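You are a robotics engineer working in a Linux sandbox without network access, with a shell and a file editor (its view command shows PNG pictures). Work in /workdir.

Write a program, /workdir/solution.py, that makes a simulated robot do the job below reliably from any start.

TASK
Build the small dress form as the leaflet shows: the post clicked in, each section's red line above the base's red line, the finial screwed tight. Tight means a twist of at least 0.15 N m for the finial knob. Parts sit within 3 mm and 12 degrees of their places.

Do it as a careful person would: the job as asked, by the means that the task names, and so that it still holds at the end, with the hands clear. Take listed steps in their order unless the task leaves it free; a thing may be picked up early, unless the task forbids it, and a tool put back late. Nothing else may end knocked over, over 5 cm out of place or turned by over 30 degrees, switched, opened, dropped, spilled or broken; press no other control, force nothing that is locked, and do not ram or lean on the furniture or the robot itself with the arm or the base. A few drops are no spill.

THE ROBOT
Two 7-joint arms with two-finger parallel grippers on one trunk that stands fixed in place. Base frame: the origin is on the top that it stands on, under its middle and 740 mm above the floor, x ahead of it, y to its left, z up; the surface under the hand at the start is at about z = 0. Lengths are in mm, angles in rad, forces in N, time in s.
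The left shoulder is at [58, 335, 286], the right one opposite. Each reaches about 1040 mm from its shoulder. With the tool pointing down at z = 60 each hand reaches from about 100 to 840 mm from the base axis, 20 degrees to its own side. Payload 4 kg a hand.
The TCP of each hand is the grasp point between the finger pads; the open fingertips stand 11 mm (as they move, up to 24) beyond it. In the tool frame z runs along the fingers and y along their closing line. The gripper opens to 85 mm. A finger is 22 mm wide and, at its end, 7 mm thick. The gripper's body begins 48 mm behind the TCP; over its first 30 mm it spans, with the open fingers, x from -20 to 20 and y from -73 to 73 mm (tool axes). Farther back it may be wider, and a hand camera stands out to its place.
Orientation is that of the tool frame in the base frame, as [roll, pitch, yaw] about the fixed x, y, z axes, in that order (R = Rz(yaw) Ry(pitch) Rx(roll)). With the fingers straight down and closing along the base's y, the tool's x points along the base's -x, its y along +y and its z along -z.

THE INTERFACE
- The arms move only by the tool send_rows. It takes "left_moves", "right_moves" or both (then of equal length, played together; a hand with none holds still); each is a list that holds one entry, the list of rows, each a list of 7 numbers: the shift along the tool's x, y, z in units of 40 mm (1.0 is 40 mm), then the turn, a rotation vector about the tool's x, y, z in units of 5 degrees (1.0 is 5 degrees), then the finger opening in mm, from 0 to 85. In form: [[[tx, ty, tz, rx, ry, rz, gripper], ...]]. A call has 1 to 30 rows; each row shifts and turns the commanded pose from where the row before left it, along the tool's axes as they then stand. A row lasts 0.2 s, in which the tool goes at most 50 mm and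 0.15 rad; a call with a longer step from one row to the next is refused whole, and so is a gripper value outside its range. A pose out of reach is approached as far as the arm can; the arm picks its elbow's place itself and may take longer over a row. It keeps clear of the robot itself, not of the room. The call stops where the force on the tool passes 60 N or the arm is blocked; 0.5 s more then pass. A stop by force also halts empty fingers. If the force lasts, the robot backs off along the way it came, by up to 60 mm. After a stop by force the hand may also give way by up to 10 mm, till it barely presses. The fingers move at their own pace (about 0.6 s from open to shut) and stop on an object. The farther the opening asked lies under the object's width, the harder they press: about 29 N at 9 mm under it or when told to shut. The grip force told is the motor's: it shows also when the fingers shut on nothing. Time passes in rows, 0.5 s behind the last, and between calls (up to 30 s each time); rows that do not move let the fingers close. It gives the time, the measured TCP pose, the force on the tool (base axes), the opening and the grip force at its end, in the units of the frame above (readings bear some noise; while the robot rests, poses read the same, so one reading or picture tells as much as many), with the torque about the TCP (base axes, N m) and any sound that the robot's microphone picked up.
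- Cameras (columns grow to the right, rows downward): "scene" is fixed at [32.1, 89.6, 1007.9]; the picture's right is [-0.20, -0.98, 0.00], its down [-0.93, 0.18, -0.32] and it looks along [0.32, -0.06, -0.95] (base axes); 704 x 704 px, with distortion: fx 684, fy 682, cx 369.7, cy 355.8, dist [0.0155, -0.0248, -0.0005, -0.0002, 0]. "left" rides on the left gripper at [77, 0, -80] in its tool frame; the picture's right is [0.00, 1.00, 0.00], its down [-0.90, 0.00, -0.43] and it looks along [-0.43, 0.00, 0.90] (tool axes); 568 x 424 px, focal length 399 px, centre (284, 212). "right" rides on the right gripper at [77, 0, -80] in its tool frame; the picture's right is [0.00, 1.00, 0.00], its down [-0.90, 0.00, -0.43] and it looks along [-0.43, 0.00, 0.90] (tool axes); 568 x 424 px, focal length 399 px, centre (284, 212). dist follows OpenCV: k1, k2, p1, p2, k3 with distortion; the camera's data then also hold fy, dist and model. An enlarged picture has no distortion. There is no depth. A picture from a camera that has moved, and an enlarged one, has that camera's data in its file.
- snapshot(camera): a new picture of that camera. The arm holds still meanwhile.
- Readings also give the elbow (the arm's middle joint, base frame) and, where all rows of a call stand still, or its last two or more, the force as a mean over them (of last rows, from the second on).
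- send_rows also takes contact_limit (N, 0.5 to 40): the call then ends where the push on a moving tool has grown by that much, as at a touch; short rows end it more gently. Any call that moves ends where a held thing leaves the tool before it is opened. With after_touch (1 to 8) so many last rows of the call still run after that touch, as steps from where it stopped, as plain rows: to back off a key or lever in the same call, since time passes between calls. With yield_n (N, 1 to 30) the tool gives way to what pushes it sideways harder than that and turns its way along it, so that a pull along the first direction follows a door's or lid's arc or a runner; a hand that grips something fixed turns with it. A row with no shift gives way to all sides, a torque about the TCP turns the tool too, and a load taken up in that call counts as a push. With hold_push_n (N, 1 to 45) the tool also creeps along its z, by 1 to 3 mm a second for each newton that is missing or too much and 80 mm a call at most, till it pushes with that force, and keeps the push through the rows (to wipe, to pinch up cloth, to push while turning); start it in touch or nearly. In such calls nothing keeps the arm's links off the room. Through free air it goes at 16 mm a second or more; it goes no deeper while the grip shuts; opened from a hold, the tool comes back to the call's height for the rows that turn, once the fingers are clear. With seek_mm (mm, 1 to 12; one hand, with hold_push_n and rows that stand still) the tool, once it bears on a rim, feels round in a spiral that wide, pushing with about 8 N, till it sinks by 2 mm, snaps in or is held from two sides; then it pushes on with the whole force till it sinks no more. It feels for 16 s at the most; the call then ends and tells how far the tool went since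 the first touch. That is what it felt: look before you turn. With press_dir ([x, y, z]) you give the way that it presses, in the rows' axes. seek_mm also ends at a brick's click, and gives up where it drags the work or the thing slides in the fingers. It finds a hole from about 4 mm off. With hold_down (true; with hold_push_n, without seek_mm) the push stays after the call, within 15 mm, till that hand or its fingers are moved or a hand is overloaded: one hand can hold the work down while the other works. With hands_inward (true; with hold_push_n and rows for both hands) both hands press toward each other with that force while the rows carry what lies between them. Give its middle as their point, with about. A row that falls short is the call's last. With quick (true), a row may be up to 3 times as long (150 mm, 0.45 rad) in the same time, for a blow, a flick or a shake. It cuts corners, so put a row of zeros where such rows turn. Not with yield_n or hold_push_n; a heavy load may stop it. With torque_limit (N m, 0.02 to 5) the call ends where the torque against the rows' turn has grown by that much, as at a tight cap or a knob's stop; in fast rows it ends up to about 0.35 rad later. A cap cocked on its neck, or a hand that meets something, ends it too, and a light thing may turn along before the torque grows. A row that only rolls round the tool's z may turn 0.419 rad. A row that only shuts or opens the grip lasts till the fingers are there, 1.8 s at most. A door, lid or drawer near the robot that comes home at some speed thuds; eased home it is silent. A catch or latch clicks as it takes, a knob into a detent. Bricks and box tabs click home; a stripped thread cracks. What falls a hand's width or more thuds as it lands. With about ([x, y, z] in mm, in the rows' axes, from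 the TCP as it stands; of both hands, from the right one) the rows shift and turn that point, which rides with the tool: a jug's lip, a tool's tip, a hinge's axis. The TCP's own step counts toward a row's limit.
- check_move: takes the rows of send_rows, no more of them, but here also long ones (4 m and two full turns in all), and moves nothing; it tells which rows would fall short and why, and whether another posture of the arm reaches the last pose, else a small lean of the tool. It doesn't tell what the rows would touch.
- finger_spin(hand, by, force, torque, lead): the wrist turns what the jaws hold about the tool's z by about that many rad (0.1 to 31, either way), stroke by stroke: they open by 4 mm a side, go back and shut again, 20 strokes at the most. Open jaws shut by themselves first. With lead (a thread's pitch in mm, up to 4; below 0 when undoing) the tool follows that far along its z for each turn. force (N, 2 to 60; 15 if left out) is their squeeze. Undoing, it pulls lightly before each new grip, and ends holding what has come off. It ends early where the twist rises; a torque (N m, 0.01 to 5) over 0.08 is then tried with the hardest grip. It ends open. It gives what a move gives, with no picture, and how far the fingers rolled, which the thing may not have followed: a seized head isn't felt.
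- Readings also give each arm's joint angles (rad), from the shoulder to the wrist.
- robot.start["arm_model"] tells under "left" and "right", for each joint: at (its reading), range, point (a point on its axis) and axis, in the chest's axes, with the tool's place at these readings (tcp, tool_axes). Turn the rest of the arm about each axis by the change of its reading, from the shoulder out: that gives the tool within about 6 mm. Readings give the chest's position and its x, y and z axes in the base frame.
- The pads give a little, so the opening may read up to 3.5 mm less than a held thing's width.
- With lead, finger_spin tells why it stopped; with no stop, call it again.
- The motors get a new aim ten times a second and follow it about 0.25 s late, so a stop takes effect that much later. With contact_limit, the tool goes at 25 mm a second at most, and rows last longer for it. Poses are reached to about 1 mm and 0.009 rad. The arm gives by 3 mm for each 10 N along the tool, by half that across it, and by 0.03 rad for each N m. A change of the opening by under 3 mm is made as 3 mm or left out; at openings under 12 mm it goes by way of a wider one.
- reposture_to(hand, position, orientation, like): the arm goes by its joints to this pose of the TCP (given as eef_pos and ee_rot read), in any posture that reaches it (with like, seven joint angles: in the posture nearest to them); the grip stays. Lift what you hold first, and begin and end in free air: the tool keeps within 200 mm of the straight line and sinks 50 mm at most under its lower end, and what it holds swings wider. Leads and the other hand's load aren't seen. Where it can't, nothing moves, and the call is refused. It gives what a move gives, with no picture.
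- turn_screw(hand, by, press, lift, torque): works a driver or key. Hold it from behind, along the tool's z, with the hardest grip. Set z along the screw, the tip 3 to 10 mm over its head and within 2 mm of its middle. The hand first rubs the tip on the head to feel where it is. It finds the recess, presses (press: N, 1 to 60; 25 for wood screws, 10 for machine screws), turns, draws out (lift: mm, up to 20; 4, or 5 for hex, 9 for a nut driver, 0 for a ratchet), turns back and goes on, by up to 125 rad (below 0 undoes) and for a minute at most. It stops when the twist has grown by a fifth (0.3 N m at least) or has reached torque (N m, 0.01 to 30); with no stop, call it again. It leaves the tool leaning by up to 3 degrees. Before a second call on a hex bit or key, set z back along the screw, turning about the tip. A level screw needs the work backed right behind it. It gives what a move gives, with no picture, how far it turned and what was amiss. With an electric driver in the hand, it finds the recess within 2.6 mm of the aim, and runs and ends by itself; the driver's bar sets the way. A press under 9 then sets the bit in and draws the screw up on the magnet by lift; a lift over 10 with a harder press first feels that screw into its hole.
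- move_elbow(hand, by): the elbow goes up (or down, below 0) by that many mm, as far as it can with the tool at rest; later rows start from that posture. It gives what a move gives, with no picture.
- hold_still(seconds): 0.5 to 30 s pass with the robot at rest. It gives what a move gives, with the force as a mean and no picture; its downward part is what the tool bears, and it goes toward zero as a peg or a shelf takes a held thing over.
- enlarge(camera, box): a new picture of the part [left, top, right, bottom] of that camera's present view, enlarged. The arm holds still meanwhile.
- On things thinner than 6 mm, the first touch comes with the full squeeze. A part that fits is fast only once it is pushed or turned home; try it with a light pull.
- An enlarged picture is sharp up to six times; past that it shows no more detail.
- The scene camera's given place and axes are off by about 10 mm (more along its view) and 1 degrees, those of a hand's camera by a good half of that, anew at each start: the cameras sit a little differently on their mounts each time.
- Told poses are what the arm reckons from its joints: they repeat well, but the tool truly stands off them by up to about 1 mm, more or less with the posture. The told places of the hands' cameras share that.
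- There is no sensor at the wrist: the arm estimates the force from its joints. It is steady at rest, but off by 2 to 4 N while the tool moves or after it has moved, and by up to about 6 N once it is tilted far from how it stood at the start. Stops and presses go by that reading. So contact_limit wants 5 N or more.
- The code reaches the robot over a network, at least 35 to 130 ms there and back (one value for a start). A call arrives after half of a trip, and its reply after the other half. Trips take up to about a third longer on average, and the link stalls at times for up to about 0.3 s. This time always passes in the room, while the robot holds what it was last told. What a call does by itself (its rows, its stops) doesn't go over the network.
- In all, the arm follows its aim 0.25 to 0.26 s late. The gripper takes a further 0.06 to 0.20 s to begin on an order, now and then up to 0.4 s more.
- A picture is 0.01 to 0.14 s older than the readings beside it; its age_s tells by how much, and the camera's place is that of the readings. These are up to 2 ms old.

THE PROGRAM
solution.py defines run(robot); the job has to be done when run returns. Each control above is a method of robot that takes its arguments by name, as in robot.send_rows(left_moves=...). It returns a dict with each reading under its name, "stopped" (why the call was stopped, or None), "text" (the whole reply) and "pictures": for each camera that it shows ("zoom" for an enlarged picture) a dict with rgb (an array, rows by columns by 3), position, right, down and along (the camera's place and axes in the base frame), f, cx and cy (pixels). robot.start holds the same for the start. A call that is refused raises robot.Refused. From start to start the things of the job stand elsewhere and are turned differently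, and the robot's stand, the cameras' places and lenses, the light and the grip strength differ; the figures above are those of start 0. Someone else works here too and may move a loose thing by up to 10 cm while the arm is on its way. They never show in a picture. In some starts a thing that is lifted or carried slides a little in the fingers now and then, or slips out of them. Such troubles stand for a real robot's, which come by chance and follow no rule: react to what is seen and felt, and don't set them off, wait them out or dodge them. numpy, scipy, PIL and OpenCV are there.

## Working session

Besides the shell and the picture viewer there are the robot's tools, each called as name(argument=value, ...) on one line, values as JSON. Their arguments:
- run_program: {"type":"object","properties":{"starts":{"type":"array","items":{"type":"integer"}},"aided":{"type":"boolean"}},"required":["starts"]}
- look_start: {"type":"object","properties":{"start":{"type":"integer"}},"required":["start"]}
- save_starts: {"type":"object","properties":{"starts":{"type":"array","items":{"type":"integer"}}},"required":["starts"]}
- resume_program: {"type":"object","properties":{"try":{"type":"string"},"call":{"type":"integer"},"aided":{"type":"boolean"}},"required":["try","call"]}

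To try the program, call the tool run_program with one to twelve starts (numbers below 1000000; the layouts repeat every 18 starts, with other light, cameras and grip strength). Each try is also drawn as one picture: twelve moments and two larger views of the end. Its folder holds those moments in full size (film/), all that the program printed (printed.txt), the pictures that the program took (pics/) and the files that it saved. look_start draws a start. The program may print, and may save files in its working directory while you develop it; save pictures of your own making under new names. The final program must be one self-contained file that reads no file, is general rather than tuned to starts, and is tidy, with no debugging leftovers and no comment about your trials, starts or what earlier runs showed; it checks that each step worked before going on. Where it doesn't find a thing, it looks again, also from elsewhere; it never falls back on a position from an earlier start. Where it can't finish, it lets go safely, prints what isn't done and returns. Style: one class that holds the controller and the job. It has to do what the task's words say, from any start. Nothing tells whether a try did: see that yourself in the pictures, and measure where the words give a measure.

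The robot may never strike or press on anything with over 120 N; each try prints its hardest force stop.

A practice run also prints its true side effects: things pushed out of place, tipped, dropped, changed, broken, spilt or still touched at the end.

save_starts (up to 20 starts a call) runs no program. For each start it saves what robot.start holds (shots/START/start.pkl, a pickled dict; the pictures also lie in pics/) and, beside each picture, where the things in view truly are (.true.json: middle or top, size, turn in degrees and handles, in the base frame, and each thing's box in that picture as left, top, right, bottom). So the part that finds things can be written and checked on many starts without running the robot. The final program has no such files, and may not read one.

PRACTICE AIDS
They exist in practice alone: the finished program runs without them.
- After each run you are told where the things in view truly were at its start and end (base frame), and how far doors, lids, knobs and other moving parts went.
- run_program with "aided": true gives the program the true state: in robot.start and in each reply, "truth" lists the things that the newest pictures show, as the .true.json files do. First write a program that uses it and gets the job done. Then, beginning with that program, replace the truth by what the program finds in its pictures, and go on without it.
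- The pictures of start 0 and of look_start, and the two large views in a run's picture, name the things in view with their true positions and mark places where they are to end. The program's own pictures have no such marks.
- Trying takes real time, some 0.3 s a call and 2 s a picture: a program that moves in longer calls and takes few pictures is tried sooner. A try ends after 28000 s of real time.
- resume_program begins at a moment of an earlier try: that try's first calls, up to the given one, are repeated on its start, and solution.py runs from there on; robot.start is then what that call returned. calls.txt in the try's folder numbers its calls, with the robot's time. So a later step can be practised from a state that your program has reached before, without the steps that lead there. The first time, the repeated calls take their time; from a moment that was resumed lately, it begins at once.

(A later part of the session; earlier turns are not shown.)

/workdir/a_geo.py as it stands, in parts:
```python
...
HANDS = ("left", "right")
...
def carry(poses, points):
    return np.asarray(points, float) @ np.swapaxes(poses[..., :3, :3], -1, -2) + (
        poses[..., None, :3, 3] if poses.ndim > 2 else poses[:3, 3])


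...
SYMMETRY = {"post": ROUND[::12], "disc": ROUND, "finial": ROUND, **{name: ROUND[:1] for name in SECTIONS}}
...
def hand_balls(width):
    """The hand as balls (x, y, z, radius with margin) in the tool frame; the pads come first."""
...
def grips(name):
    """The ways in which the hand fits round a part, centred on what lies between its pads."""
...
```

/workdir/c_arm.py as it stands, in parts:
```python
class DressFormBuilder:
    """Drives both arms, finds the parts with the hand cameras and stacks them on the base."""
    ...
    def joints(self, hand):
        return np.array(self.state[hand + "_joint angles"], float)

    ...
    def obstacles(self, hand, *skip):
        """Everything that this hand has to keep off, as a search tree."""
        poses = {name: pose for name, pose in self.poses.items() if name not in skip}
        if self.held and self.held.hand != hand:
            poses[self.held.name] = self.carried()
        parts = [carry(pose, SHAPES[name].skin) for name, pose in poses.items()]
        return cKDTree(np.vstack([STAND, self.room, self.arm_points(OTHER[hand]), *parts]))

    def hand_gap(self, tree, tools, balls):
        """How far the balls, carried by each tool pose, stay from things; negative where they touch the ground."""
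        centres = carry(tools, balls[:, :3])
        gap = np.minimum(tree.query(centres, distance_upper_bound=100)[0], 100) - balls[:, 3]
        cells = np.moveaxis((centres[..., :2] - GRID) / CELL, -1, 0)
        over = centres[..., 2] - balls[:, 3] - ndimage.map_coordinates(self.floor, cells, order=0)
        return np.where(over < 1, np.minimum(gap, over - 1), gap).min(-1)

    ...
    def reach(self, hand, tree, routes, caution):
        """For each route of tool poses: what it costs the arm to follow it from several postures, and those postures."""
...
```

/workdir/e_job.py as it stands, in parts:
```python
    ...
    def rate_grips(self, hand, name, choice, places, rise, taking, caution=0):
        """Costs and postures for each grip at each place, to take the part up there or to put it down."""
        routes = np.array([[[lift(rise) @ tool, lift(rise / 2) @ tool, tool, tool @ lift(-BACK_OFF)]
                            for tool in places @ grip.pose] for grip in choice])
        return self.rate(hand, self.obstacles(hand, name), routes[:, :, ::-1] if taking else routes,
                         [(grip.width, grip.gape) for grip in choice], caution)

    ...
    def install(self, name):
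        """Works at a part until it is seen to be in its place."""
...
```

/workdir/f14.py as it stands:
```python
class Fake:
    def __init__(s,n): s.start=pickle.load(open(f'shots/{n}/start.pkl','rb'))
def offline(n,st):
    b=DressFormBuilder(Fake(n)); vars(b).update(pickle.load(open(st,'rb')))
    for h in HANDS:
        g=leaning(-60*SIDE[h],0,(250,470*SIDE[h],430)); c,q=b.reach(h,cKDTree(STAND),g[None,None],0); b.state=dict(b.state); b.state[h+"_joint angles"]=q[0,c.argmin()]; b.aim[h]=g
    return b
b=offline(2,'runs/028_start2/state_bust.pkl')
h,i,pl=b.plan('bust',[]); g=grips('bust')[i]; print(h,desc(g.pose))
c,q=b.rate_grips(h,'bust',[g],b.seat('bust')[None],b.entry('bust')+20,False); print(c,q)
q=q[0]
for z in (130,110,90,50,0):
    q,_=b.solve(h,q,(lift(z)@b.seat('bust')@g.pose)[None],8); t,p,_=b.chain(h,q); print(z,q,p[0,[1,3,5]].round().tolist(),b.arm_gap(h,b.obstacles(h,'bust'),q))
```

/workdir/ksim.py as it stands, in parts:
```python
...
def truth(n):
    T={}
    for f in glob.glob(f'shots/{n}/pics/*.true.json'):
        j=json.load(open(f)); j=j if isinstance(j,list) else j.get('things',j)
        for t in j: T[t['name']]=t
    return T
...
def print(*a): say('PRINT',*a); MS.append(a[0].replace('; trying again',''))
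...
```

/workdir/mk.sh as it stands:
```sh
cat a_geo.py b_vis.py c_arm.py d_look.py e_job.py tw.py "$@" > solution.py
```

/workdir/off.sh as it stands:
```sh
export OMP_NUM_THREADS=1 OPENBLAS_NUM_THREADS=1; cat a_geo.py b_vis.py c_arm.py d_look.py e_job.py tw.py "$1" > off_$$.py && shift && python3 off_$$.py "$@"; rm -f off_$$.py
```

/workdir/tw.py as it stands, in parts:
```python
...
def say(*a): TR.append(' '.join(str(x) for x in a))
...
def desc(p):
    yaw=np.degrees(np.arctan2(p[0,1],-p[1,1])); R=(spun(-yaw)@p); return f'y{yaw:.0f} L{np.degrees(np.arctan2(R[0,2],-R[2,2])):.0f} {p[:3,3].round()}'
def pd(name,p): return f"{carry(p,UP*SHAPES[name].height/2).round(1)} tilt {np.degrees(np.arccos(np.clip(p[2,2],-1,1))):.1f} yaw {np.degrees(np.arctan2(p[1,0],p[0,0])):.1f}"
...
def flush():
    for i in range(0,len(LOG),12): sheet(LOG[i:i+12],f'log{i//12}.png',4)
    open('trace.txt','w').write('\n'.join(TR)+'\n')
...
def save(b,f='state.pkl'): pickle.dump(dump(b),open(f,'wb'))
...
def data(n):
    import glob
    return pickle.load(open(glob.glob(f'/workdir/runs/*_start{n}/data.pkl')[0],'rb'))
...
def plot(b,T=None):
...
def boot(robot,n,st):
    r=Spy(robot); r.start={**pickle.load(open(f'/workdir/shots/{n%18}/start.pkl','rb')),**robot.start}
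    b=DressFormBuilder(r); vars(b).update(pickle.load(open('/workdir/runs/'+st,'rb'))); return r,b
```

```bash
cd /workdir && cut -c1-200 runs/033_start7/trace.txt | sed -n 1,140p
```

```text
[13 t40] search ['base'] [300 -10]
[13 t40] survey [300 -10] 0 ['base']
    rec base 1 0.8 [320.1  10.3  16.2] tilt 0.4 yaw -97.4
   -> survey ['base']
   -> search True
[45 t109] survey (310, 240) 0 ('hip', 'waist', 'bust', 'shoulder')
    rec shoulder 3 0.53 [339.5 358.6  34.4] tilt 0.8 yaw 97.2
    rec waist 3 0.39 [166.8 204.5  25.6] tilt 172.2 yaw 161.4
    rec bust 3 0.66 [167.2 203.8  27.2] tilt 8.7 yaw -19.7
    rec shoulder 3 0.48 [167.9 204.   24.2] tilt 170.4 yaw 161.2
    rec waist 3 0.62 [425.  203.4  29.5] tilt 15.7 yaw 98.0
    rec hip 3 0.72 [334.4 249.9  32.7] tilt 0.6 yaw 83.3
    rec waist 3 0.53 [334.6 250.1  32.6] tilt 179.4 yaw 83.4
    rec bust 3 0.41 [334.4 250.4  32.5] tilt 2.2 yaw 82.7
    rec shoulder 3 0.42 [333.2 250.4  29.2] tilt 175.1 yaw -96.1
   -> survey ['hip', 'bust', 'waist', 'shoulder']
[65 t134] survey (310, -240) 0 ('post', 'disc', 'finial')
    rec post 3 0.49 [ 346.9 -239.5   26.7] tilt 90.2 yaw 0.0
    rec disc 3 0.92 [ 298.9 -208.1   13.5] tilt 0.8 yaw 119.1
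    rec finial 3 0.35 [ 298.1 -208.9   13.2] tilt 16.4 yaw 91.8
    rec finial 3 0.79 [ 148.5 -181.5   13.4] tilt 93.4 yaw 96.2
   -> survey ['disc', 'finial', 'post']
[83 t167] install post
  plan right y90 L-45 [ 0.  9. 89.] w 13.6 None
[85 t176] take right post .
    fit 0 take post 2 0.71 [-0.93  2.35  2.04 -0.5   0.07 -2.46] [ 346.2 -241.6   29.3] tilt 89.7 yaw 0.1
    fit 1 take post 4 0.73 [ 0.03 -0.34 -0.59 -0.1   0.    0.  ] [ 346.2 -240.9   29.1] tilt 89.5 yaw 0.1
    jaws 0 13.9 29.5
    fit 2 check_hold post 1 0.87 [ 0.28 -2.29 -1.46  0.27  0.19  0.26] [ 346.6 -240.2   85.9] tilt 90.1 yaw 0.2
[102 t205] bring . 38.0
   -> bring .
[106 t216] line_up .
    fit 3 line_up base 2 0.78 [ 0.63 -0.13  0.16 -0.01  0.01  0.28] [318.3   8.1  14.2] tilt 0.0 yaw -97.1
    fit 5 hold_in post 2 0.63 [-0.03 -0.1  -1.91  0.17  0.05  2.11] [318.6   8.7 168.1] tilt 0.2 yaw 84.7
    steer True [318.29   8.09  48.  ] [-0.  0.  0.] [-1.8, -0.8, -2.9]
    steer True [318.29   8.09  31.  ] [ 0.  0. -0.] [-1.8, -1.1, -2.3]
   -> line_up True
[115 t236] click_post
    steer True [318.29   8.09  16.  ] [ 0.  0. -0.] [-1.0, 0.0, -3.3]
     ! 117 239.3 send_rows ['heard: snap']
    press (30,) {} [319.74   8.     8.92] -1.1 [-5.6, -3.3, 19.8]
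   -> click_post True
    release [319.74   8.     8.92] [-5.6, -3.3, 19.8]
[119 t243] locate post
    fit 7 locate post 2 0.76 [-1.43  0.03  0.52  0.22 -0.3   1.02] [318.4   9.6 132.5] tilt 0.4 yaw -96.1
TRUE post [] want [318.3   8.1 132. ] tilt 0.0 yaw -97.1
[128 t265] install hip
  plan left y0 L-38 [16.  2. 29.] w 55.0 None
[131 t273] take left hip .
    fit 9 take hip 2 0.75 [-2.67 -0.57 -0.17 -0.42  0.64  0.38] [334.7 247.2  31.6] tilt 0.4 yaw 83.7
    fit 10 take hip 4 0.64 [ 0.03 -0.01  0.03  0.    0.03  0.  ] [334.7 247.2  31.6] tilt 0.3 yaw 83.7
    jaws 0 50.4 29.0
    jaws 49.9 52.8 7.3
    fit 11 check_hold hip 1 0.80 [-1.25 -0.65 -0.4   0.08 -0.59  1.37] [335.8 245.9  90.8] tilt 0.4 yaw 85.0
[147 t294] bring . 220.20000000000002
   -> bring .
[150 t303] line_up .
    way right 12 None None 6.3
    way right 12 0 5 3.6
    fit 12 line_up post 2 0.74 [-0.44 -0.78  0.34  0.    0.   -0.04] [317.6   8.6 132.3] tilt 0.0 yaw -97.1
    fit 14 hold_in hip 2 0.45 [ 1.32 -1.31  1.52 -1.14 -0.4   1.27] [316.9   6.9 298. ] tilt 1.2 yaw -95.8
    way right 7 None None 4.4
    steer True [317.57   8.62 274.  ] [0. 0. 0.] [-0.6, 1.1, -2.2]
    steer True [317.57   8.62 257.  ] [0. 0. 0.] [-1.7, 0.2, -3.0]
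   -> line_up True
[162 t350] thread
    steer True [317.57   8.62 229.2 ] [0. 0. 0.] [0.1, 1.4, -1.2]
    steer True [317.57   8.62  58.8 ] [ 0.  0. -0.] [1.6, 3.8, 1.1]
     ! 166 366.6 send_rows ['stopped in row 8 (left hand): contact']
   -> thread True
    release [317.57   8.62  55.37] [0.3, 0.9, 0.4]
[168 t370] locate hip
    way right 12 None None 5.5
    way right 12 None None 6.3
    way right 12 None None 5.5
PRINT hip: there is no view of it; trying again
[176 t392] recover hip
[178 t412] search ['base'] [318.   9.   0.]
[178 t412] survey [318.   9.] 0 ['base']
    way right 9 None None 5.8
    rec base 1 0.77 [318.8   9.3  12.4] tilt 0.3 yaw -97.2
   -> survey ['base']
   -> search True
[182 t425] locate hip
    way right 12 None None 7.5
    way right 12 None None 9.3
    way right 12 0 4 6.0
    fit 16 locate hip 2 0.72 [ 1.35  0.78  1.04  0.04 -0.33 -0.86] [318.2   7.2  77.3] tilt 0.3 yaw -98.0
TRUE hip [] want [317.6   8.6  76.3] tilt 0.0 yaw -97.1
[198 t488] install waist
PRINT waist: no hand can get at it; trying again
[200 t494] recover waist
[202 t501] search ['base'] [318.   9.   0.]
[202 t501] survey [318.   9.] 0 ['base']
    rec base 1 0.79 [319.2   9.4  12.3] tilt 0.0 yaw -97.3
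   -> survey ['base']
   -> search True
[206 t508] locate waist
    fit 18 locate waist 2 0.14 [-0.04  2.15 -1.26 -1.24 -1.9   0.57] [319.8   8.5 120. ] tilt 2.3 yaw -96.5
    fit 20 locate waist 2 0.14 [ 0.59  2.43 -3.69 -3.59 -0.31 -0.56] [320.    7.7 122.6] tilt 3.6 yaw -97.7
    fit 22 locate waist 2 0.13 [ 1.45  3.48  2.85 -0.15 -0.95  4.12] [320.9   6.8 258.6] tilt 1.0 yaw -93.0
    fit 24 locate waist 2 0.13 [ 1.55  3.29 -1.57 -0.68 -0.39  4.32] [320.7   6.7 259.1] tilt 0.8 yaw -92.8
    fit 26 locate waist 2 0.13 [ 2.16  0.22  2.1   0.93  0.02 -5.68] [316.7   6.6 257.8] tilt 0.9 yaw -122.8
    fit 28 locate waist 2 0.14 [ 4.77  1.17  4.31 -0.97  0.49 -7.18] [319.8   4.2 260. ] tilt 1.1 yaw -84.3
[220 t549] search ['waist'] [419. 204.   7.]
[220 t549] survey [419. 204.] 0 ['waist', 'bust', 'shoulder']
    rec waist 3 0.36 [166.9 202.9  26.1] tilt 173.0 yaw -20.8
    rec bust 3 0.64 [167.2 203.7  27. ] tilt 8.9 yaw -19.2
    rec shoulder 3 0.48 [167.8 203.8  24.1] tilt 170.5 yaw 161.5
    rec shoulder 3 0.54 [339.5 358.2  34.1] tilt 0.5 yaw 97.3
    rec waist 3 0.62 [425.1 203.2  29.1] tilt 15.7 yaw 98.1
    rec bust 3 0.39 [425.5 203.1  30.2] tilt 163.7 yaw -81.8
   -> survey ['bust', 'waist', 'shoulder']
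   -> search True
PRINT waist: no hand can get at it; trying again
[244 t605] recover waist
[246 t613] search ['base'] [318.   9.   0.]
[246 t613] survey [318.   9.] 0 ['base']
    rec base 1 0.78 [318.6   9.3  12. ] tilt 0.0 yaw -97.3
   -> survey ['base']
   -> search True
[250 t620] locate waist
    fit 30 locate waist 2 0.14 [-0.15  1.92 -1.07 -0.81 -1.8   0.62] [319.5   8.6 120.2] tilt 2.0 yaw -96.5
    fit 32 locate waist 2 0.15 [ 1.07  2.52 -2.71 -4.32 -1.75 -2.22] [320.1   7.3 123.6] tilt 4.7 yaw -99.3
    fit 34 locate waist 2 0.13 [ 1.52  3.43  2.92 -0.78 -0.3   3.61] [320.8   6.7 258.6] tilt 0.8 yaw -93.5
    fit 36 locate waist 2 0.13 [ 1.58  3.37 -1.37 -1.1   0.09  3.66] [320.8   6.6 259.3] tilt 1.1 yaw -93.5
    fit 38 locate waist 2 0.14 [ 2.17 -0.06  0.67  0.41  0.55 -5.79] [316.5   6.7 256.4] tilt 0.7 yaw -122.9
    fit 40 locate waist 2 0.13 [ 3.69  0.69  3.38 -4.3  -3.68 -8.58] [319.2   5.4 259.1] tilt 5.7 yaw -85.6
[264 t661] search ['waist'] [419. 203.   7.]
[264 t661] survey [419. 203.] 0 ['waist', 'bust', 'shoulder']
    rec waist 3 0.36 [166.8 203.1  26.1] tilt 173.0 yaw -21.0
    rec bust 3 0.64 [167.1 203.8  26.9] tilt 8.8 yaw -19.4
    rec shoulder 3 0.49 [167.7 203.9  24. ] tilt 170.5 yaw 161.4
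    rec shoulder 3 0.54 [339.5 358.4  34. ] tilt 0.5 yaw 97.3
    rec waist 3 0.62 [425.1 203.1  29.1] tilt 15.6 yaw 98.1
    rec bust 3 0.38 [425.6 203.2  30. ] tilt 163.9 yaw -81.9
   -> survey ['bust', 'waist', 'shoulder']
   -> search True
PRINT waist: no hand can get at it; trying again
[288 t719] recover waist
```

View /workdir/runs/033_start7/film.png

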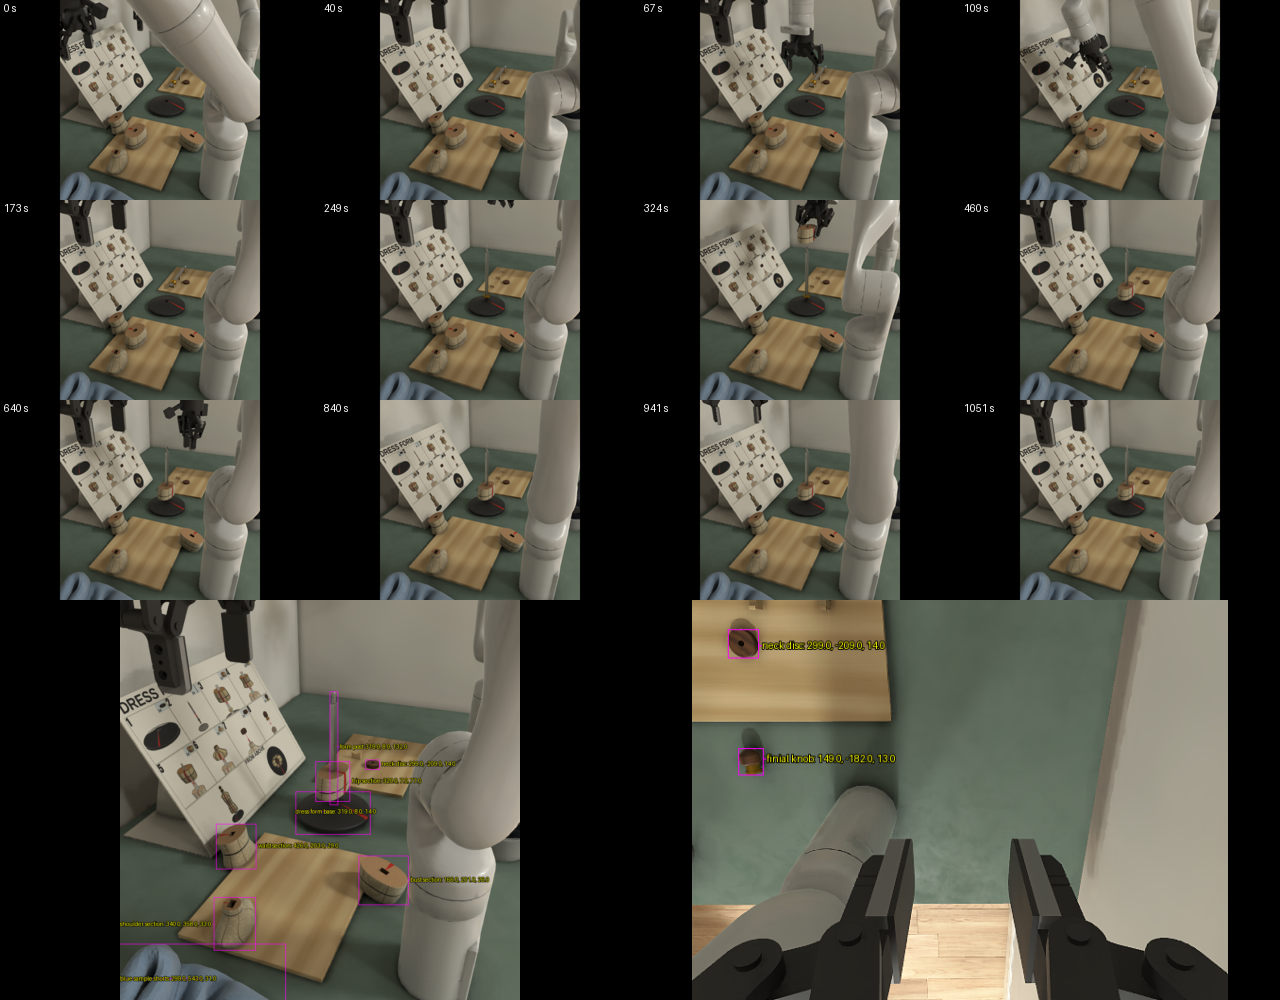

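```bash
cd /workdir && cat > f20.py <<'EOF'
exec(open('f14.py').read().split("b=offline")[0])
import sys
n=int(sys.argv[1]); name=sys.argv[3]
b=offline(n%18,f'runs/{sys.argv[2]}_start{n}/state_{name}.pkl')
P=b.poses[name]; print(pd(name,P))
exec(open('ksim.py').read().split('class Ref')[0]); T=truth(n%18)
for k,t in T.items():
    if 'leaflet' in k or 'board' in k: print(k,t['centre'],t['size'],t['yaw'])
tree=b.obstacles('left',name); out=[]
for g in grips(name):
    tools=P@SYMMETRY[name]@g.pose
    gap=np.min([b.hand_gap(tree,tools,hand_balls(round(w))) for w in (g.width,g.gape)],0); k=gap.argmax()
    bl=hand_balls(round(g.gape)); c=carry(tools[k],bl[:,:3]); d,i=tree.query(c); j=(d-bl[:,3]).argmin()
    out.append((gap[k],desc(tools[k]),desc(g.pose),bl[j],tree.data[i[j]].round(),[b.rate_grips(h,name,[g],P@SYMMETRY[name],60,True)[0].min().round(1) for h in HANDS],[b.reach(h,tree,tools[k][None,None],0)[0].min().round(1) for h in HANDS]))
for o in sorted(out,key=lambda o:-o[0])[:14]: print(round(o[0],1),*o[1:5],*o[5],*o[6])
from PIL import Image
Image.fromarray(plot(b,T)).resize((1440,740)).save('v/m.png')
EOF
sh off.sh f20.py 7 033 waist
```

```text
[425.  203.4  28.6] tilt 15.7 yaw 98.0
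dress form leaflet [562.0, 10.0, 133.0] [420.0, 193.0, 265.0] -90.0
post parts board [302.0, -240.0, 14.0] [280.0, 200.0, 27.0] -90.0
torso parts board [302.0, 260.0, 5.0] [270.0, 220.0, 9.0] -90.0
-2.6 y-81 L68 [425. 219.  35.] y180 L70 [16. -1. 29.] [ 10.   -54.5  -29.27  13.  ] [481. 242.  37.] inf inf 2.3 inf
-5.1 y-81 L58 [425. 219.  35.] y180 L60 [16. -1. 29.] [ 10.  -55.  -29.5  13. ] [486. 242.  46.] inf inf 0.6 inf
-6.9 y99 L-36 [425. 219.  35.] y0 L-38 [16. -1. 29.] [-10.   55.  -29.5  13. ] [486. 242.  46.] inf inf 0.4 inf
-7.4 y-81 L50 [426. 211.  35.] y180 L52 [ 8. -1. 29.] [ 10.   -55.5  -29.87  13.  ] [486. 231.  46.] inf inf 0.4 inf
-7.9 y99 L-28 [425. 219.  35.] y0 L-30 [16. -1. 29.] [-10.   55.  -29.5  13. ] [486. 231.  46.] inf inf 0.4 inf
-8.1 y-81 L68 [428. 204.  34.] y180 L70 [-0. -1. 29.] [ 10.   -54.5  -29.27  13.  ] [481. 231.  37.] inf inf 2.2 inf
-8.1 y-81 L58 [426. 211.  35.] y180 L60 [ 8. -1. 29.] [ 10.  -55.  -29.5  13. ] [486. 242.  46.] inf inf 0.6 inf
-8.2 y-81 L50 [425. 219.  35.] y180 L52 [16. -0. 29.] [ 10.  -55.  -29.5  13. ] [486. 242.  46.] inf inf 0.4 inf
-8.2 y99 L-28 [426. 211.  35.] y0 L-30 [ 8. -1. 29.] [-10.    59.83 -59.96  13.  ] [500. 242.  73.] inf inf 0.4 inf
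-8.5 y-81 L18 [425. 219.  35.] y180 L20 [16. -1. 29.] [ 10.   -57.33 -44.67  13.  ] [495. 231.  64.] inf inf 0.2 inf
-8.5 y99 L-18 [425. 219.  35.] y0 L-20 [16. -1. 29.] [-10.    57.33 -44.67  13.  ] [495. 231.  64.] inf inf 0.4 inf
-9.0 y-81 L68 [426. 211.  35.] y180 L70 [ 8. -1. 29.] [ 10.   -54.5  -29.27  13.  ] [481. 242.  37.] inf inf 2.3 inf
-9.0 y99 L-43 [425. 219.  35.] y0 L-45 [16. -1. 29.] [-10.   55.  -29.5  13. ] [486. 242.  46.] inf inf 0.4 inf
-9.0 y-81 L43 [425. 219.  35.] y180 L45 [16. -1. 29.] [ 10.  -55.  -29.5  13. ] [486. 242.  46.] inf inf 0.3 inf
```

```bash
cd /workdir && grep -n "install finial" runs/033_start10/trace.txt; sed -n '/install finial/,$p' runs/033_start10/trace.txt | cut -c1-260 | head -70; sed -n '448,462p' runs/033_start10/calls.txt | cut -c1-330
```

```text
203:[429 t943] install finial
[429 t943] install finial
  plan right y0 L65 [-16.   0.  29.] w 26.7 [ 252. -100.   17.] tilt 0.0 yaw 120.0
[430 t947] take right finial .
    fit 62 take finial 2 0.71 [ 1.2   0.81 -2.29 -0.18 -1.75 -0.  ] [ 566.4 -427.9   12.4] tilt 90.5 yaw 20.4
    fit 63 take finial 4 0.71 [-0.07  0.07 -0.01  0.19 -0.01  0.  ] [ 566.3 -428.4   12.7] tilt 93.7 yaw 61.5
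    jaws 0 26.5 32.7
    fit 64 check_hold finial 1 0.93 [-0.79 -0.32  0.9  -0.4  -3.4  -0.  ] [ 565.8 -429.6   73.6] tilt 90.3 yaw 7.8
[448 t990] bring . 60
     ! refused reposture_to it found no way there; nothing moved
     ! refused reposture_to it found no way there; nothing moved
     ! 454 1002.8 reposture_to ['stopped (right hand): the force on the tool passed its limit at 69 N (the readings are from after the stop); the commanded pose is now the measured one']
     ! refused reposture_to it found no way there; nothing moved
     ! refused reposture_to it found no way there; nothing moved
     ! 457 1007.6 reposture_to ['stopped (right hand): the force on the tool passed its limit at 85 N (the readings are from after the stop); the commanded pose is now the measured one']
     ! refused reposture_to it found no way there; nothing moved
   -> bring .
    fit 65 check_hold finial 1 0.93 [-1.95 -0.25 -0.64 -0.87 -9.19 -0.01] [ 254.3 -101.2   76.8] tilt 9.2 yaw 120.2
[463 t1022] set_down .
    steer True [ 252. -100.    5.] [0. 0. 0.] [0.6, -1.0, 1.1]
     ! 465 1027.0 send_rows ['stopped in row 8 (right hand): contact']
     ! 467 1030.0 send_rows ['stopped in row 8 (right hand): contact']
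    steer False [ 252. -100.   -5.] [0.  0.  6.5] [0.1, 0.3, 1.3]
    release [ 252.   -100.      1.49] [0.1, 0.3, 1.3]
  plan left y0 L0 [ 0.  0. 28.] w 26.7 None
[472 t1041] take left finial .
    fit 66 take finial 2 0.90 [ 1.52  1.17 -1.47 -0.14  0.32 -0.  ] [ 252.7 -101.8   15.5] tilt 0.4 yaw -105.0
    fit 67 take finial 4 0.88 [ 0.08 -0.05  0.24  0.05  0.14  0.  ] [ 252.6 -101.8   15.7] tilt 0.3 yaw -105.0
    jaws 0 26.7 32.5
    fit 68 check_hold finial 1 0.90 [-0.09  0.28  1.14 -0.6   0.38 -0.  ] [ 253.  -101.8   77.3] tilt 1.0 yaw -104.7
[489 t1079] bring . 30.19999999999999
   -> bring .
[491 t1084] line_up .
    way right 12 3 4 9.4
    fit 69 line_up post 2 0.73 [-0.1  -0.11  0.02  0.    0.   -0.  ] [405.5 -90.5 132. ] tilt 0.0 yaw -93.3
    fit 71 hold_in finial 2 0.64 [ 1.33 -0.47  1.8   0.33  0.67  0.  ] [405.  -91.9 292.8] tilt 0.7 yaw -93.3
    steer True [405.46 -90.48 274.  ] [0. 0. 0.] [-1.2, -1.5, 0.1]
    steer True [405.46 -90.48 257.  ] [0. 0. 0.] [-1.1, -1.5, -2.2]
   -> line_up True
[507 t1138] screw
     ! 508 1141.2 send_rows ['stopped in row 14 (left hand): contact']
    steer False [405.46 -90.48 245.8 ] [-0.4 -0.4  4.1] [-1.0, -0.9, 3.8]
[510 t1145] spin left 25 0.21
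     ! 511 1206.5 finger_spin ['fingers rolled: 15.01', 'strokes: 6']
   -> spin False
[511 t1206] spin left 25 0.21
     ! 512 1278.1 finger_spin ['fingers rolled: 15.708', 'strokes: 6']
   -> spin False
[512 t1278] spin left 25 0.21
     ! 513 1328.6 finger_spin ['fingers rolled: 7.418', 'strokes: 5', 'stopped: the twist at the wrist rose to the torque asked for']
   -> spin True
[513 t1329] spin left 3 0.3
     ! 514 1350.0 finger_spin ['fingers rolled: 3.002', 'strokes: 3']
   -> spin False
   -> screw True
    release [404.66 -90.36 246.59] [-1.8, -0.6, -0.2]
[516 t1353] locate finial
    fit 73 locate finial 2 0.67 [ 0.65  0.19 -0.03  1.16  0.3  -0.  ] [405.6 -91.1 260.8] tilt 1.2 yaw -93.3
TRUE finial [] want [405.5 -90.5 260.8] tilt 0.0 yaw -93.3
PRINT The dress form is built.
END calls 524 t 1372.6 cpu 166 ['post', 'hip', 'waist', 'bust', 'shoulder', 'disc', 'finial']
448 995.5 s reposture_to
449 999.3 s reposture_to
450 1000.9 s reposture_to
451 1002.8 s reposture_to
452 1007.6 s reposture_to
453 1012.2 s reposture_to
454 1015.4 s reposture_to
455 1018.6 s reposture_to
456 1021.7 s reposture_to
457 1021.8 s enlarge
458 1024.8 s send_rows
459 1027.0 s send_rows
460 1027.8 s send_rows
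461 1030.0 s send_rows
462 1031.1 s send_rows
```

View /workdir/v/m.png

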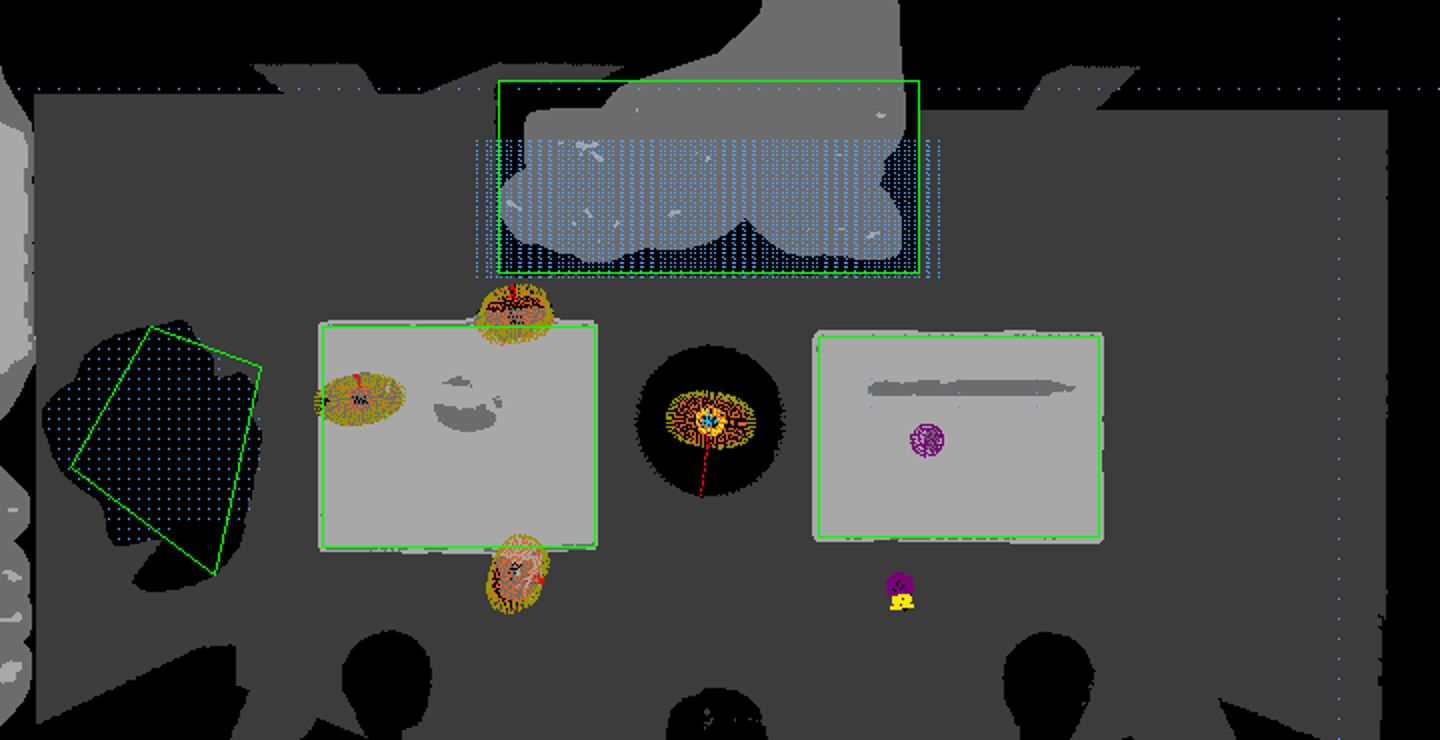

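```bash
cd /workdir && ls runs/033_start10 runs/033_start10/film; sed -n '440,452p' runs/033_start10/calls.txt | cut -c1-400; head -c 1500 runs/033_start10/printed.txt
```

```text
runs/033_start10:
calls.txt
film
film.png
log0.png
log1.png
log2.png
log3.png
log4.png
log5.png
log6.png
pics
printed.txt
solution.py
state.pkl
state_bust.pkl
state_disc.pkl
state_finial.pkl
state_hip.pkl
state_post.pkl
state_shoulder.pkl
state_waist.pkl
trace.txt

runs/033_start10/film:
00_0s.png
01_49s.png
02_89s.png
03_162s.png
04_230s.png
05_325s.png
06_453s.png
07_623s.png
08_821s.png
09_1015s.png
10_1206s.png
11_1373s.png
440 983.5 s send_rows
441 983.5 s enlarge
442 985.5 s send_rows
443 985.5 s enlarge
444 986.6 s send_rows
445 987.8 s send_rows
446 989.7 s send_rows
447 989.8 s enlarge
448 995.5 s reposture_to
449 999.3 s reposture_to
450 1000.9 s reposture_to
451 1002.8 s reposture_to
452 1007.6 s reposture_to
```

```bash
cd /workdir && cat > e11.py <<'EOF'
def run(robot):
    s=robot.start
    for k in s:
        if k.startswith('right'): print(k,s[k])
    print(s['text'][:300])
    robot.snapshot(camera='scene'); robot.snapshot(camera='right'); robot.snapshot(camera='left')
EOF
sh mk.sh e11.py
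```

```text
(no output)
```

resume_program(try="033_start10", call=451)

```text
start 10: the program ran to its end; ended at 1011 s after 3 calls; force stops 0; side effects: form finial is still touched; form finial does not stay where it was left; picture: runs/034_start10/film.png
truly, at the start (base frame, mm): dress form base middle [405.0, -90.0, 14.0], turned -94.0 degrees; hip section middle [237.0, 234.0, 32.0], turned 40.0 degrees; waist section middle [403.0, 173.0, 32.0], turned 5.0 degrees; bust section middle [252.0, 144.0, 30.0], turned -171.0 degrees; shoulder section middle [441.0, 278.0, 33.0], turned -178.0 degrees; neck disc middle [259.0, -249.0, 14.0], turned -21.0 degrees; form post middle [385.0, -370.0, 27.0], turned -3.0 degrees; finial knob middle [566.0, -430.0, 14.0], turned -13.0 degrees; torso parts board middle [346.0, 191.0, 5.0], turned -84.0 degrees; dress form leaflet middle [607.0, -59.0, 133.0], turned -89.0 degrees; post parts board middle [340.0, -368.0, 14.0], turned -93.0 degrees; blue sample shorts middle [349.0, 443.0, 31.0], its own corners (two of the hem, then the upper outer ends) [[308.0, 403.0, 1.0], [435.0, 431.0, 2.0], [400.0, 480.0, 2.0], [264.0, 490.0, 1.0]], the middle of its top edge [353.0, 551.0, 4.0], 23% lying open
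truly, at the end (base frame, mm): dress form base middle [405.0, -90.0, 14.0], turned -94.0 degrees; hip section middle [407.0, -91.0, 77.0], turned -93.0 degrees; waist section middle [405.0, -90.0, 122.0], turned -93.0 degrees; bust section middle [403.0, -90.0, 165.0], turned -92.0 degrees; shoulder section middle [406.0, -90.0, 210.0], turned -92.0 degrees; neck disc middle [405.0, -91.0, 239.0], turned 2.0 degrees; form post middle [405.0, -90.0, 132.0], turned 88.0 degrees; finial knob middle [467.0, -409.0, 240.0], turned 47.0 degrees; post parts board middle [340.0, -368.0, 14.0], turned -93.0 degrees; dress form leaflet middle [607.0, -59.0, 133.0], turned -89.0 degrees; blue sample shorts middle [349.0, 443.0, 31.0], its own corners (two of the hem, then the upper outer ends) [[308.0, 403.0, 1.0], [435.0, 431.0, 2.0], [400.0, 480.0, 2.0], [264.0, 490.0, 1.0]], the middle of its top edge [353.0, 551.0, 4.0], 23% lying open
right_eef_pos [456.1, -392.8, 249.9]
right_ee_rot [2.431, -0.215, 1.168]
right_force [5.4, 5.2, -1.0]
right_moment [-0.35, 0.52, -0.22]
right_width 26.5
right_finger_force 33.0
right_joint angles [-0.646, -0.052, -0.457, 2.421, 2.269, -0.049, -1.018]
right_elbow [35.9, -319.9, 706.1]
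time_s: 1010.9
left_eef_pos: [250.2, 469.5, 430.6]
left_ee_rot: [-3.14, -0.003, -0.007]
left_force: [-0.6, -2.9, 0.3]
left_moment: [0.53, -0.2, -0.05]
left_width: 50.5
left_finger_force: 0.0
left_joint angles: [-0.545, -0.187, 0.072, 1.627, 0.012, 1.696, 0.623]
left_elbow: [-9.1, 294.0, 699.1]
right
```

```bash
cd /workdir && ls runs/034_start10/pics runs/034_start10/film; cat tile.py | head -20
```

```text
runs/034_start10/film:
00_0s.png
01_49s.png
02_76s.png
03_118s.png
04_185s.png
05_263s.png
06_325s.png
07_452s.png
08_623s.png
09_820s.png
10_913s.png
11_1011s.png

runs/034_start10/pics:
505_scene.json
505_scene.png
506_right.json
506_right.png
507_left.json
507_left.png
import sys
from PIL import Image, ImageDraw
def tile(files,out,cols=3,w=None):
    ims=[Image.open(f).convert('RGB') for f in files]
    if w: ims=[i.resize((w,int(i.height*w/i.width))) for i in ims]
    cw=max(i.width for i in ims); ch=max(i.height for i in ims)
    rows=(len(ims)+cols-1)//cols
    W=Image.new('RGB',(cw*cols,ch*rows))
    for k,(i,f) in enumerate(zip(ims,files)):
        W.paste(i,(cw*(k%cols),ch*(k//cols))); ImageDraw.Draw(W).text((cw*(k%cols)+3,ch*(k//cols)+3),'/'.join(f.split('/')[-3:]),fill=(255,255,0))
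    W.save(out)
if __name__=='__main__':
    tile(sys.argv[4:],sys.argv[1],int(sys.argv[2]),int(sys.argv[3]) or None)
```

View /workdir/runs/034_start10/film.png

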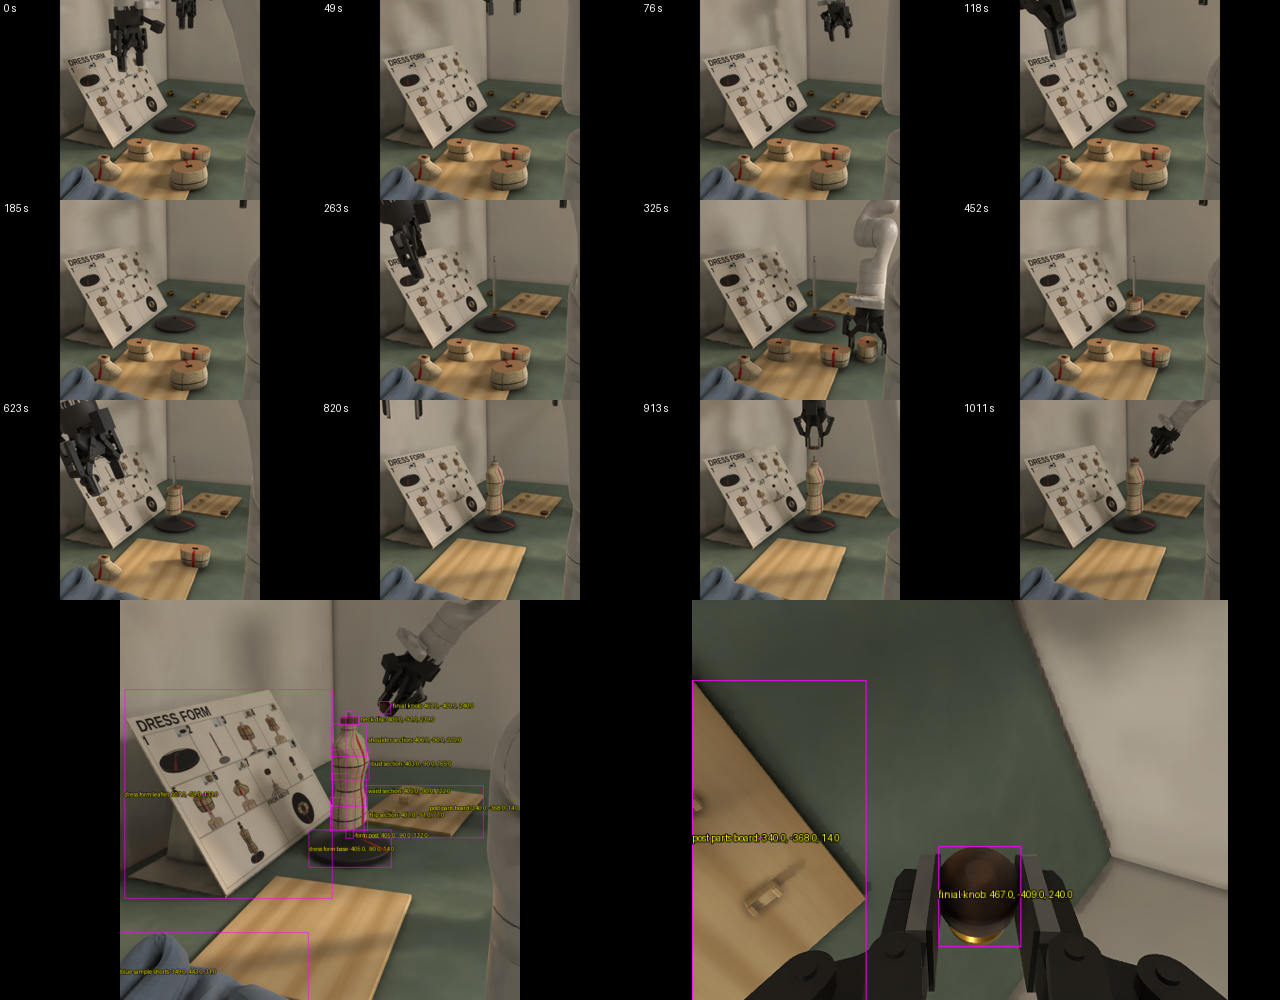

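```bash
cd /workdir && sed -n '424,431p' runs/033_start10/calls.txt; cat > e12.py <<'EOF'
_sw=DressFormBuilder.swing
def sw(s,h,a,b,goal=None):
    say('  swing',h,a,'->',b); r=_sw(s,h,a,b,goal); say('     at',r,s.joints(h),s.state[h+'_eef_pos'],s.state[h+'_force']); return r
DressFormBuilder.swing=sw
def stop(s,p): raise RuntimeError('enough')
DressFormBuilder.set_down=stop
def run(robot):
    r,b=boot(robot,10,'033_start10/state_finial.pkl')
    try: b.install('finial')
    except RuntimeError: pass
    flush()
EOF
sh mk.sh e12.py; grep -c refused runs/033_start*/trace.txt; grep -h "refused" runs/03[03]_start*/trace.txt | sort | uniq -c
```

```text
424 935.1 s reposture_to
425 938.2 s reposture_to
426 938.2 s enlarge
427 942.6 s reposture_to
428 942.7 s enlarge
429 947.0 s reposture_to
430 963.7 s send_rows
431 967.2 s reposture_to
runs/033_start10/trace.txt:6
runs/033_start11/trace.txt:2
runs/033_start2/trace.txt:1
runs/033_start4/trace.txt:1
runs/033_start6/trace.txt:5
runs/033_start7/trace.txt:0
runs/033_start8/trace.txt:9
runs/033_start9/trace.txt:1
     38      ! refused reposture_to it found no way there; nothing moved
```

resume_program(try="033_start10", call=428)

```text
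start 10: the program ran to its end; ended at 1015 s after 34 calls; force stops 1, the hardest at 68 N; side effects: form finial is still touched; picture: runs/035_start10/film.png
truly, at the start (base frame, mm): dress form base middle [405.0, -90.0, 14.0], turned -94.0 degrees; hip section middle [237.0, 234.0, 32.0], turned 40.0 degrees; waist section middle [403.0, 173.0, 32.0], turned 5.0 degrees; bust section middle [252.0, 144.0, 30.0], turned -171.0 degrees; shoulder section middle [441.0, 278.0, 33.0], turned -178.0 degrees; neck disc middle [259.0, -249.0, 14.0], turned -21.0 degrees; form post middle [385.0, -370.0, 27.0], turned -3.0 degrees; finial knob middle [566.0, -430.0, 14.0], turned -13.0 degrees; torso parts board middle [346.0, 191.0, 5.0], turned -84.0 degrees; dress form leaflet middle [607.0, -59.0, 133.0], turned -89.0 degrees; post parts board middle [340.0, -368.0, 14.0], turned -93.0 degrees; blue sample shorts middle [349.0, 443.0, 31.0], its own corners (two of the hem, then the upper outer ends) [[308.0, 403.0, 1.0], [435.0, 431.0, 2.0], [400.0, 480.0, 2.0], [264.0, 490.0, 1.0]], the middle of its top edge [353.0, 551.0, 4.0], 23% lying open
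truly, at the end (base frame, mm): dress form base middle [405.0, -90.0, 14.0], turned -94.0 degrees; hip section middle [407.0, -91.0, 77.0], turned -93.0 degrees; waist section middle [405.0, -90.0, 122.0], turned -93.0 degrees; bust section middle [403.0, -90.0, 165.0], turned -92.0 degrees; shoulder section middle [406.0, -90.0, 210.0], turned -92.0 degrees; neck disc middle [405.0, -91.0, 239.0], turned 2.0 degrees; form post middle [405.0, -90.0, 132.0], turned 88.0 degrees; finial knob middle [251.0, -99.0, 77.0], turned 147.0 degrees; post parts board middle [340.0, -368.0, 14.0], turned -93.0 degrees; torso parts board middle [346.0, 191.0, 5.0], turned -84.0 degrees; dress form leaflet middle [607.0, -59.0, 133.0], turned -89.0 degrees; blue sample shorts middle [349.0, 443.0, 31.0], its own corners (two of the hem, then the upper outer ends) [[308.0, 403.0, 1.0], [435.0, 431.0, 2.0], [400.0, 480.0, 2.0], [264.0, 490.0, 1.0]], the middle of its top edge [353.0, 551.0, 4.0], 23% lying open
```

```bash
cd /workdir && sed -n '/bring/,$p' runs/035_start10/trace.txt | cut -c1-200
```

```text
(no output)
```

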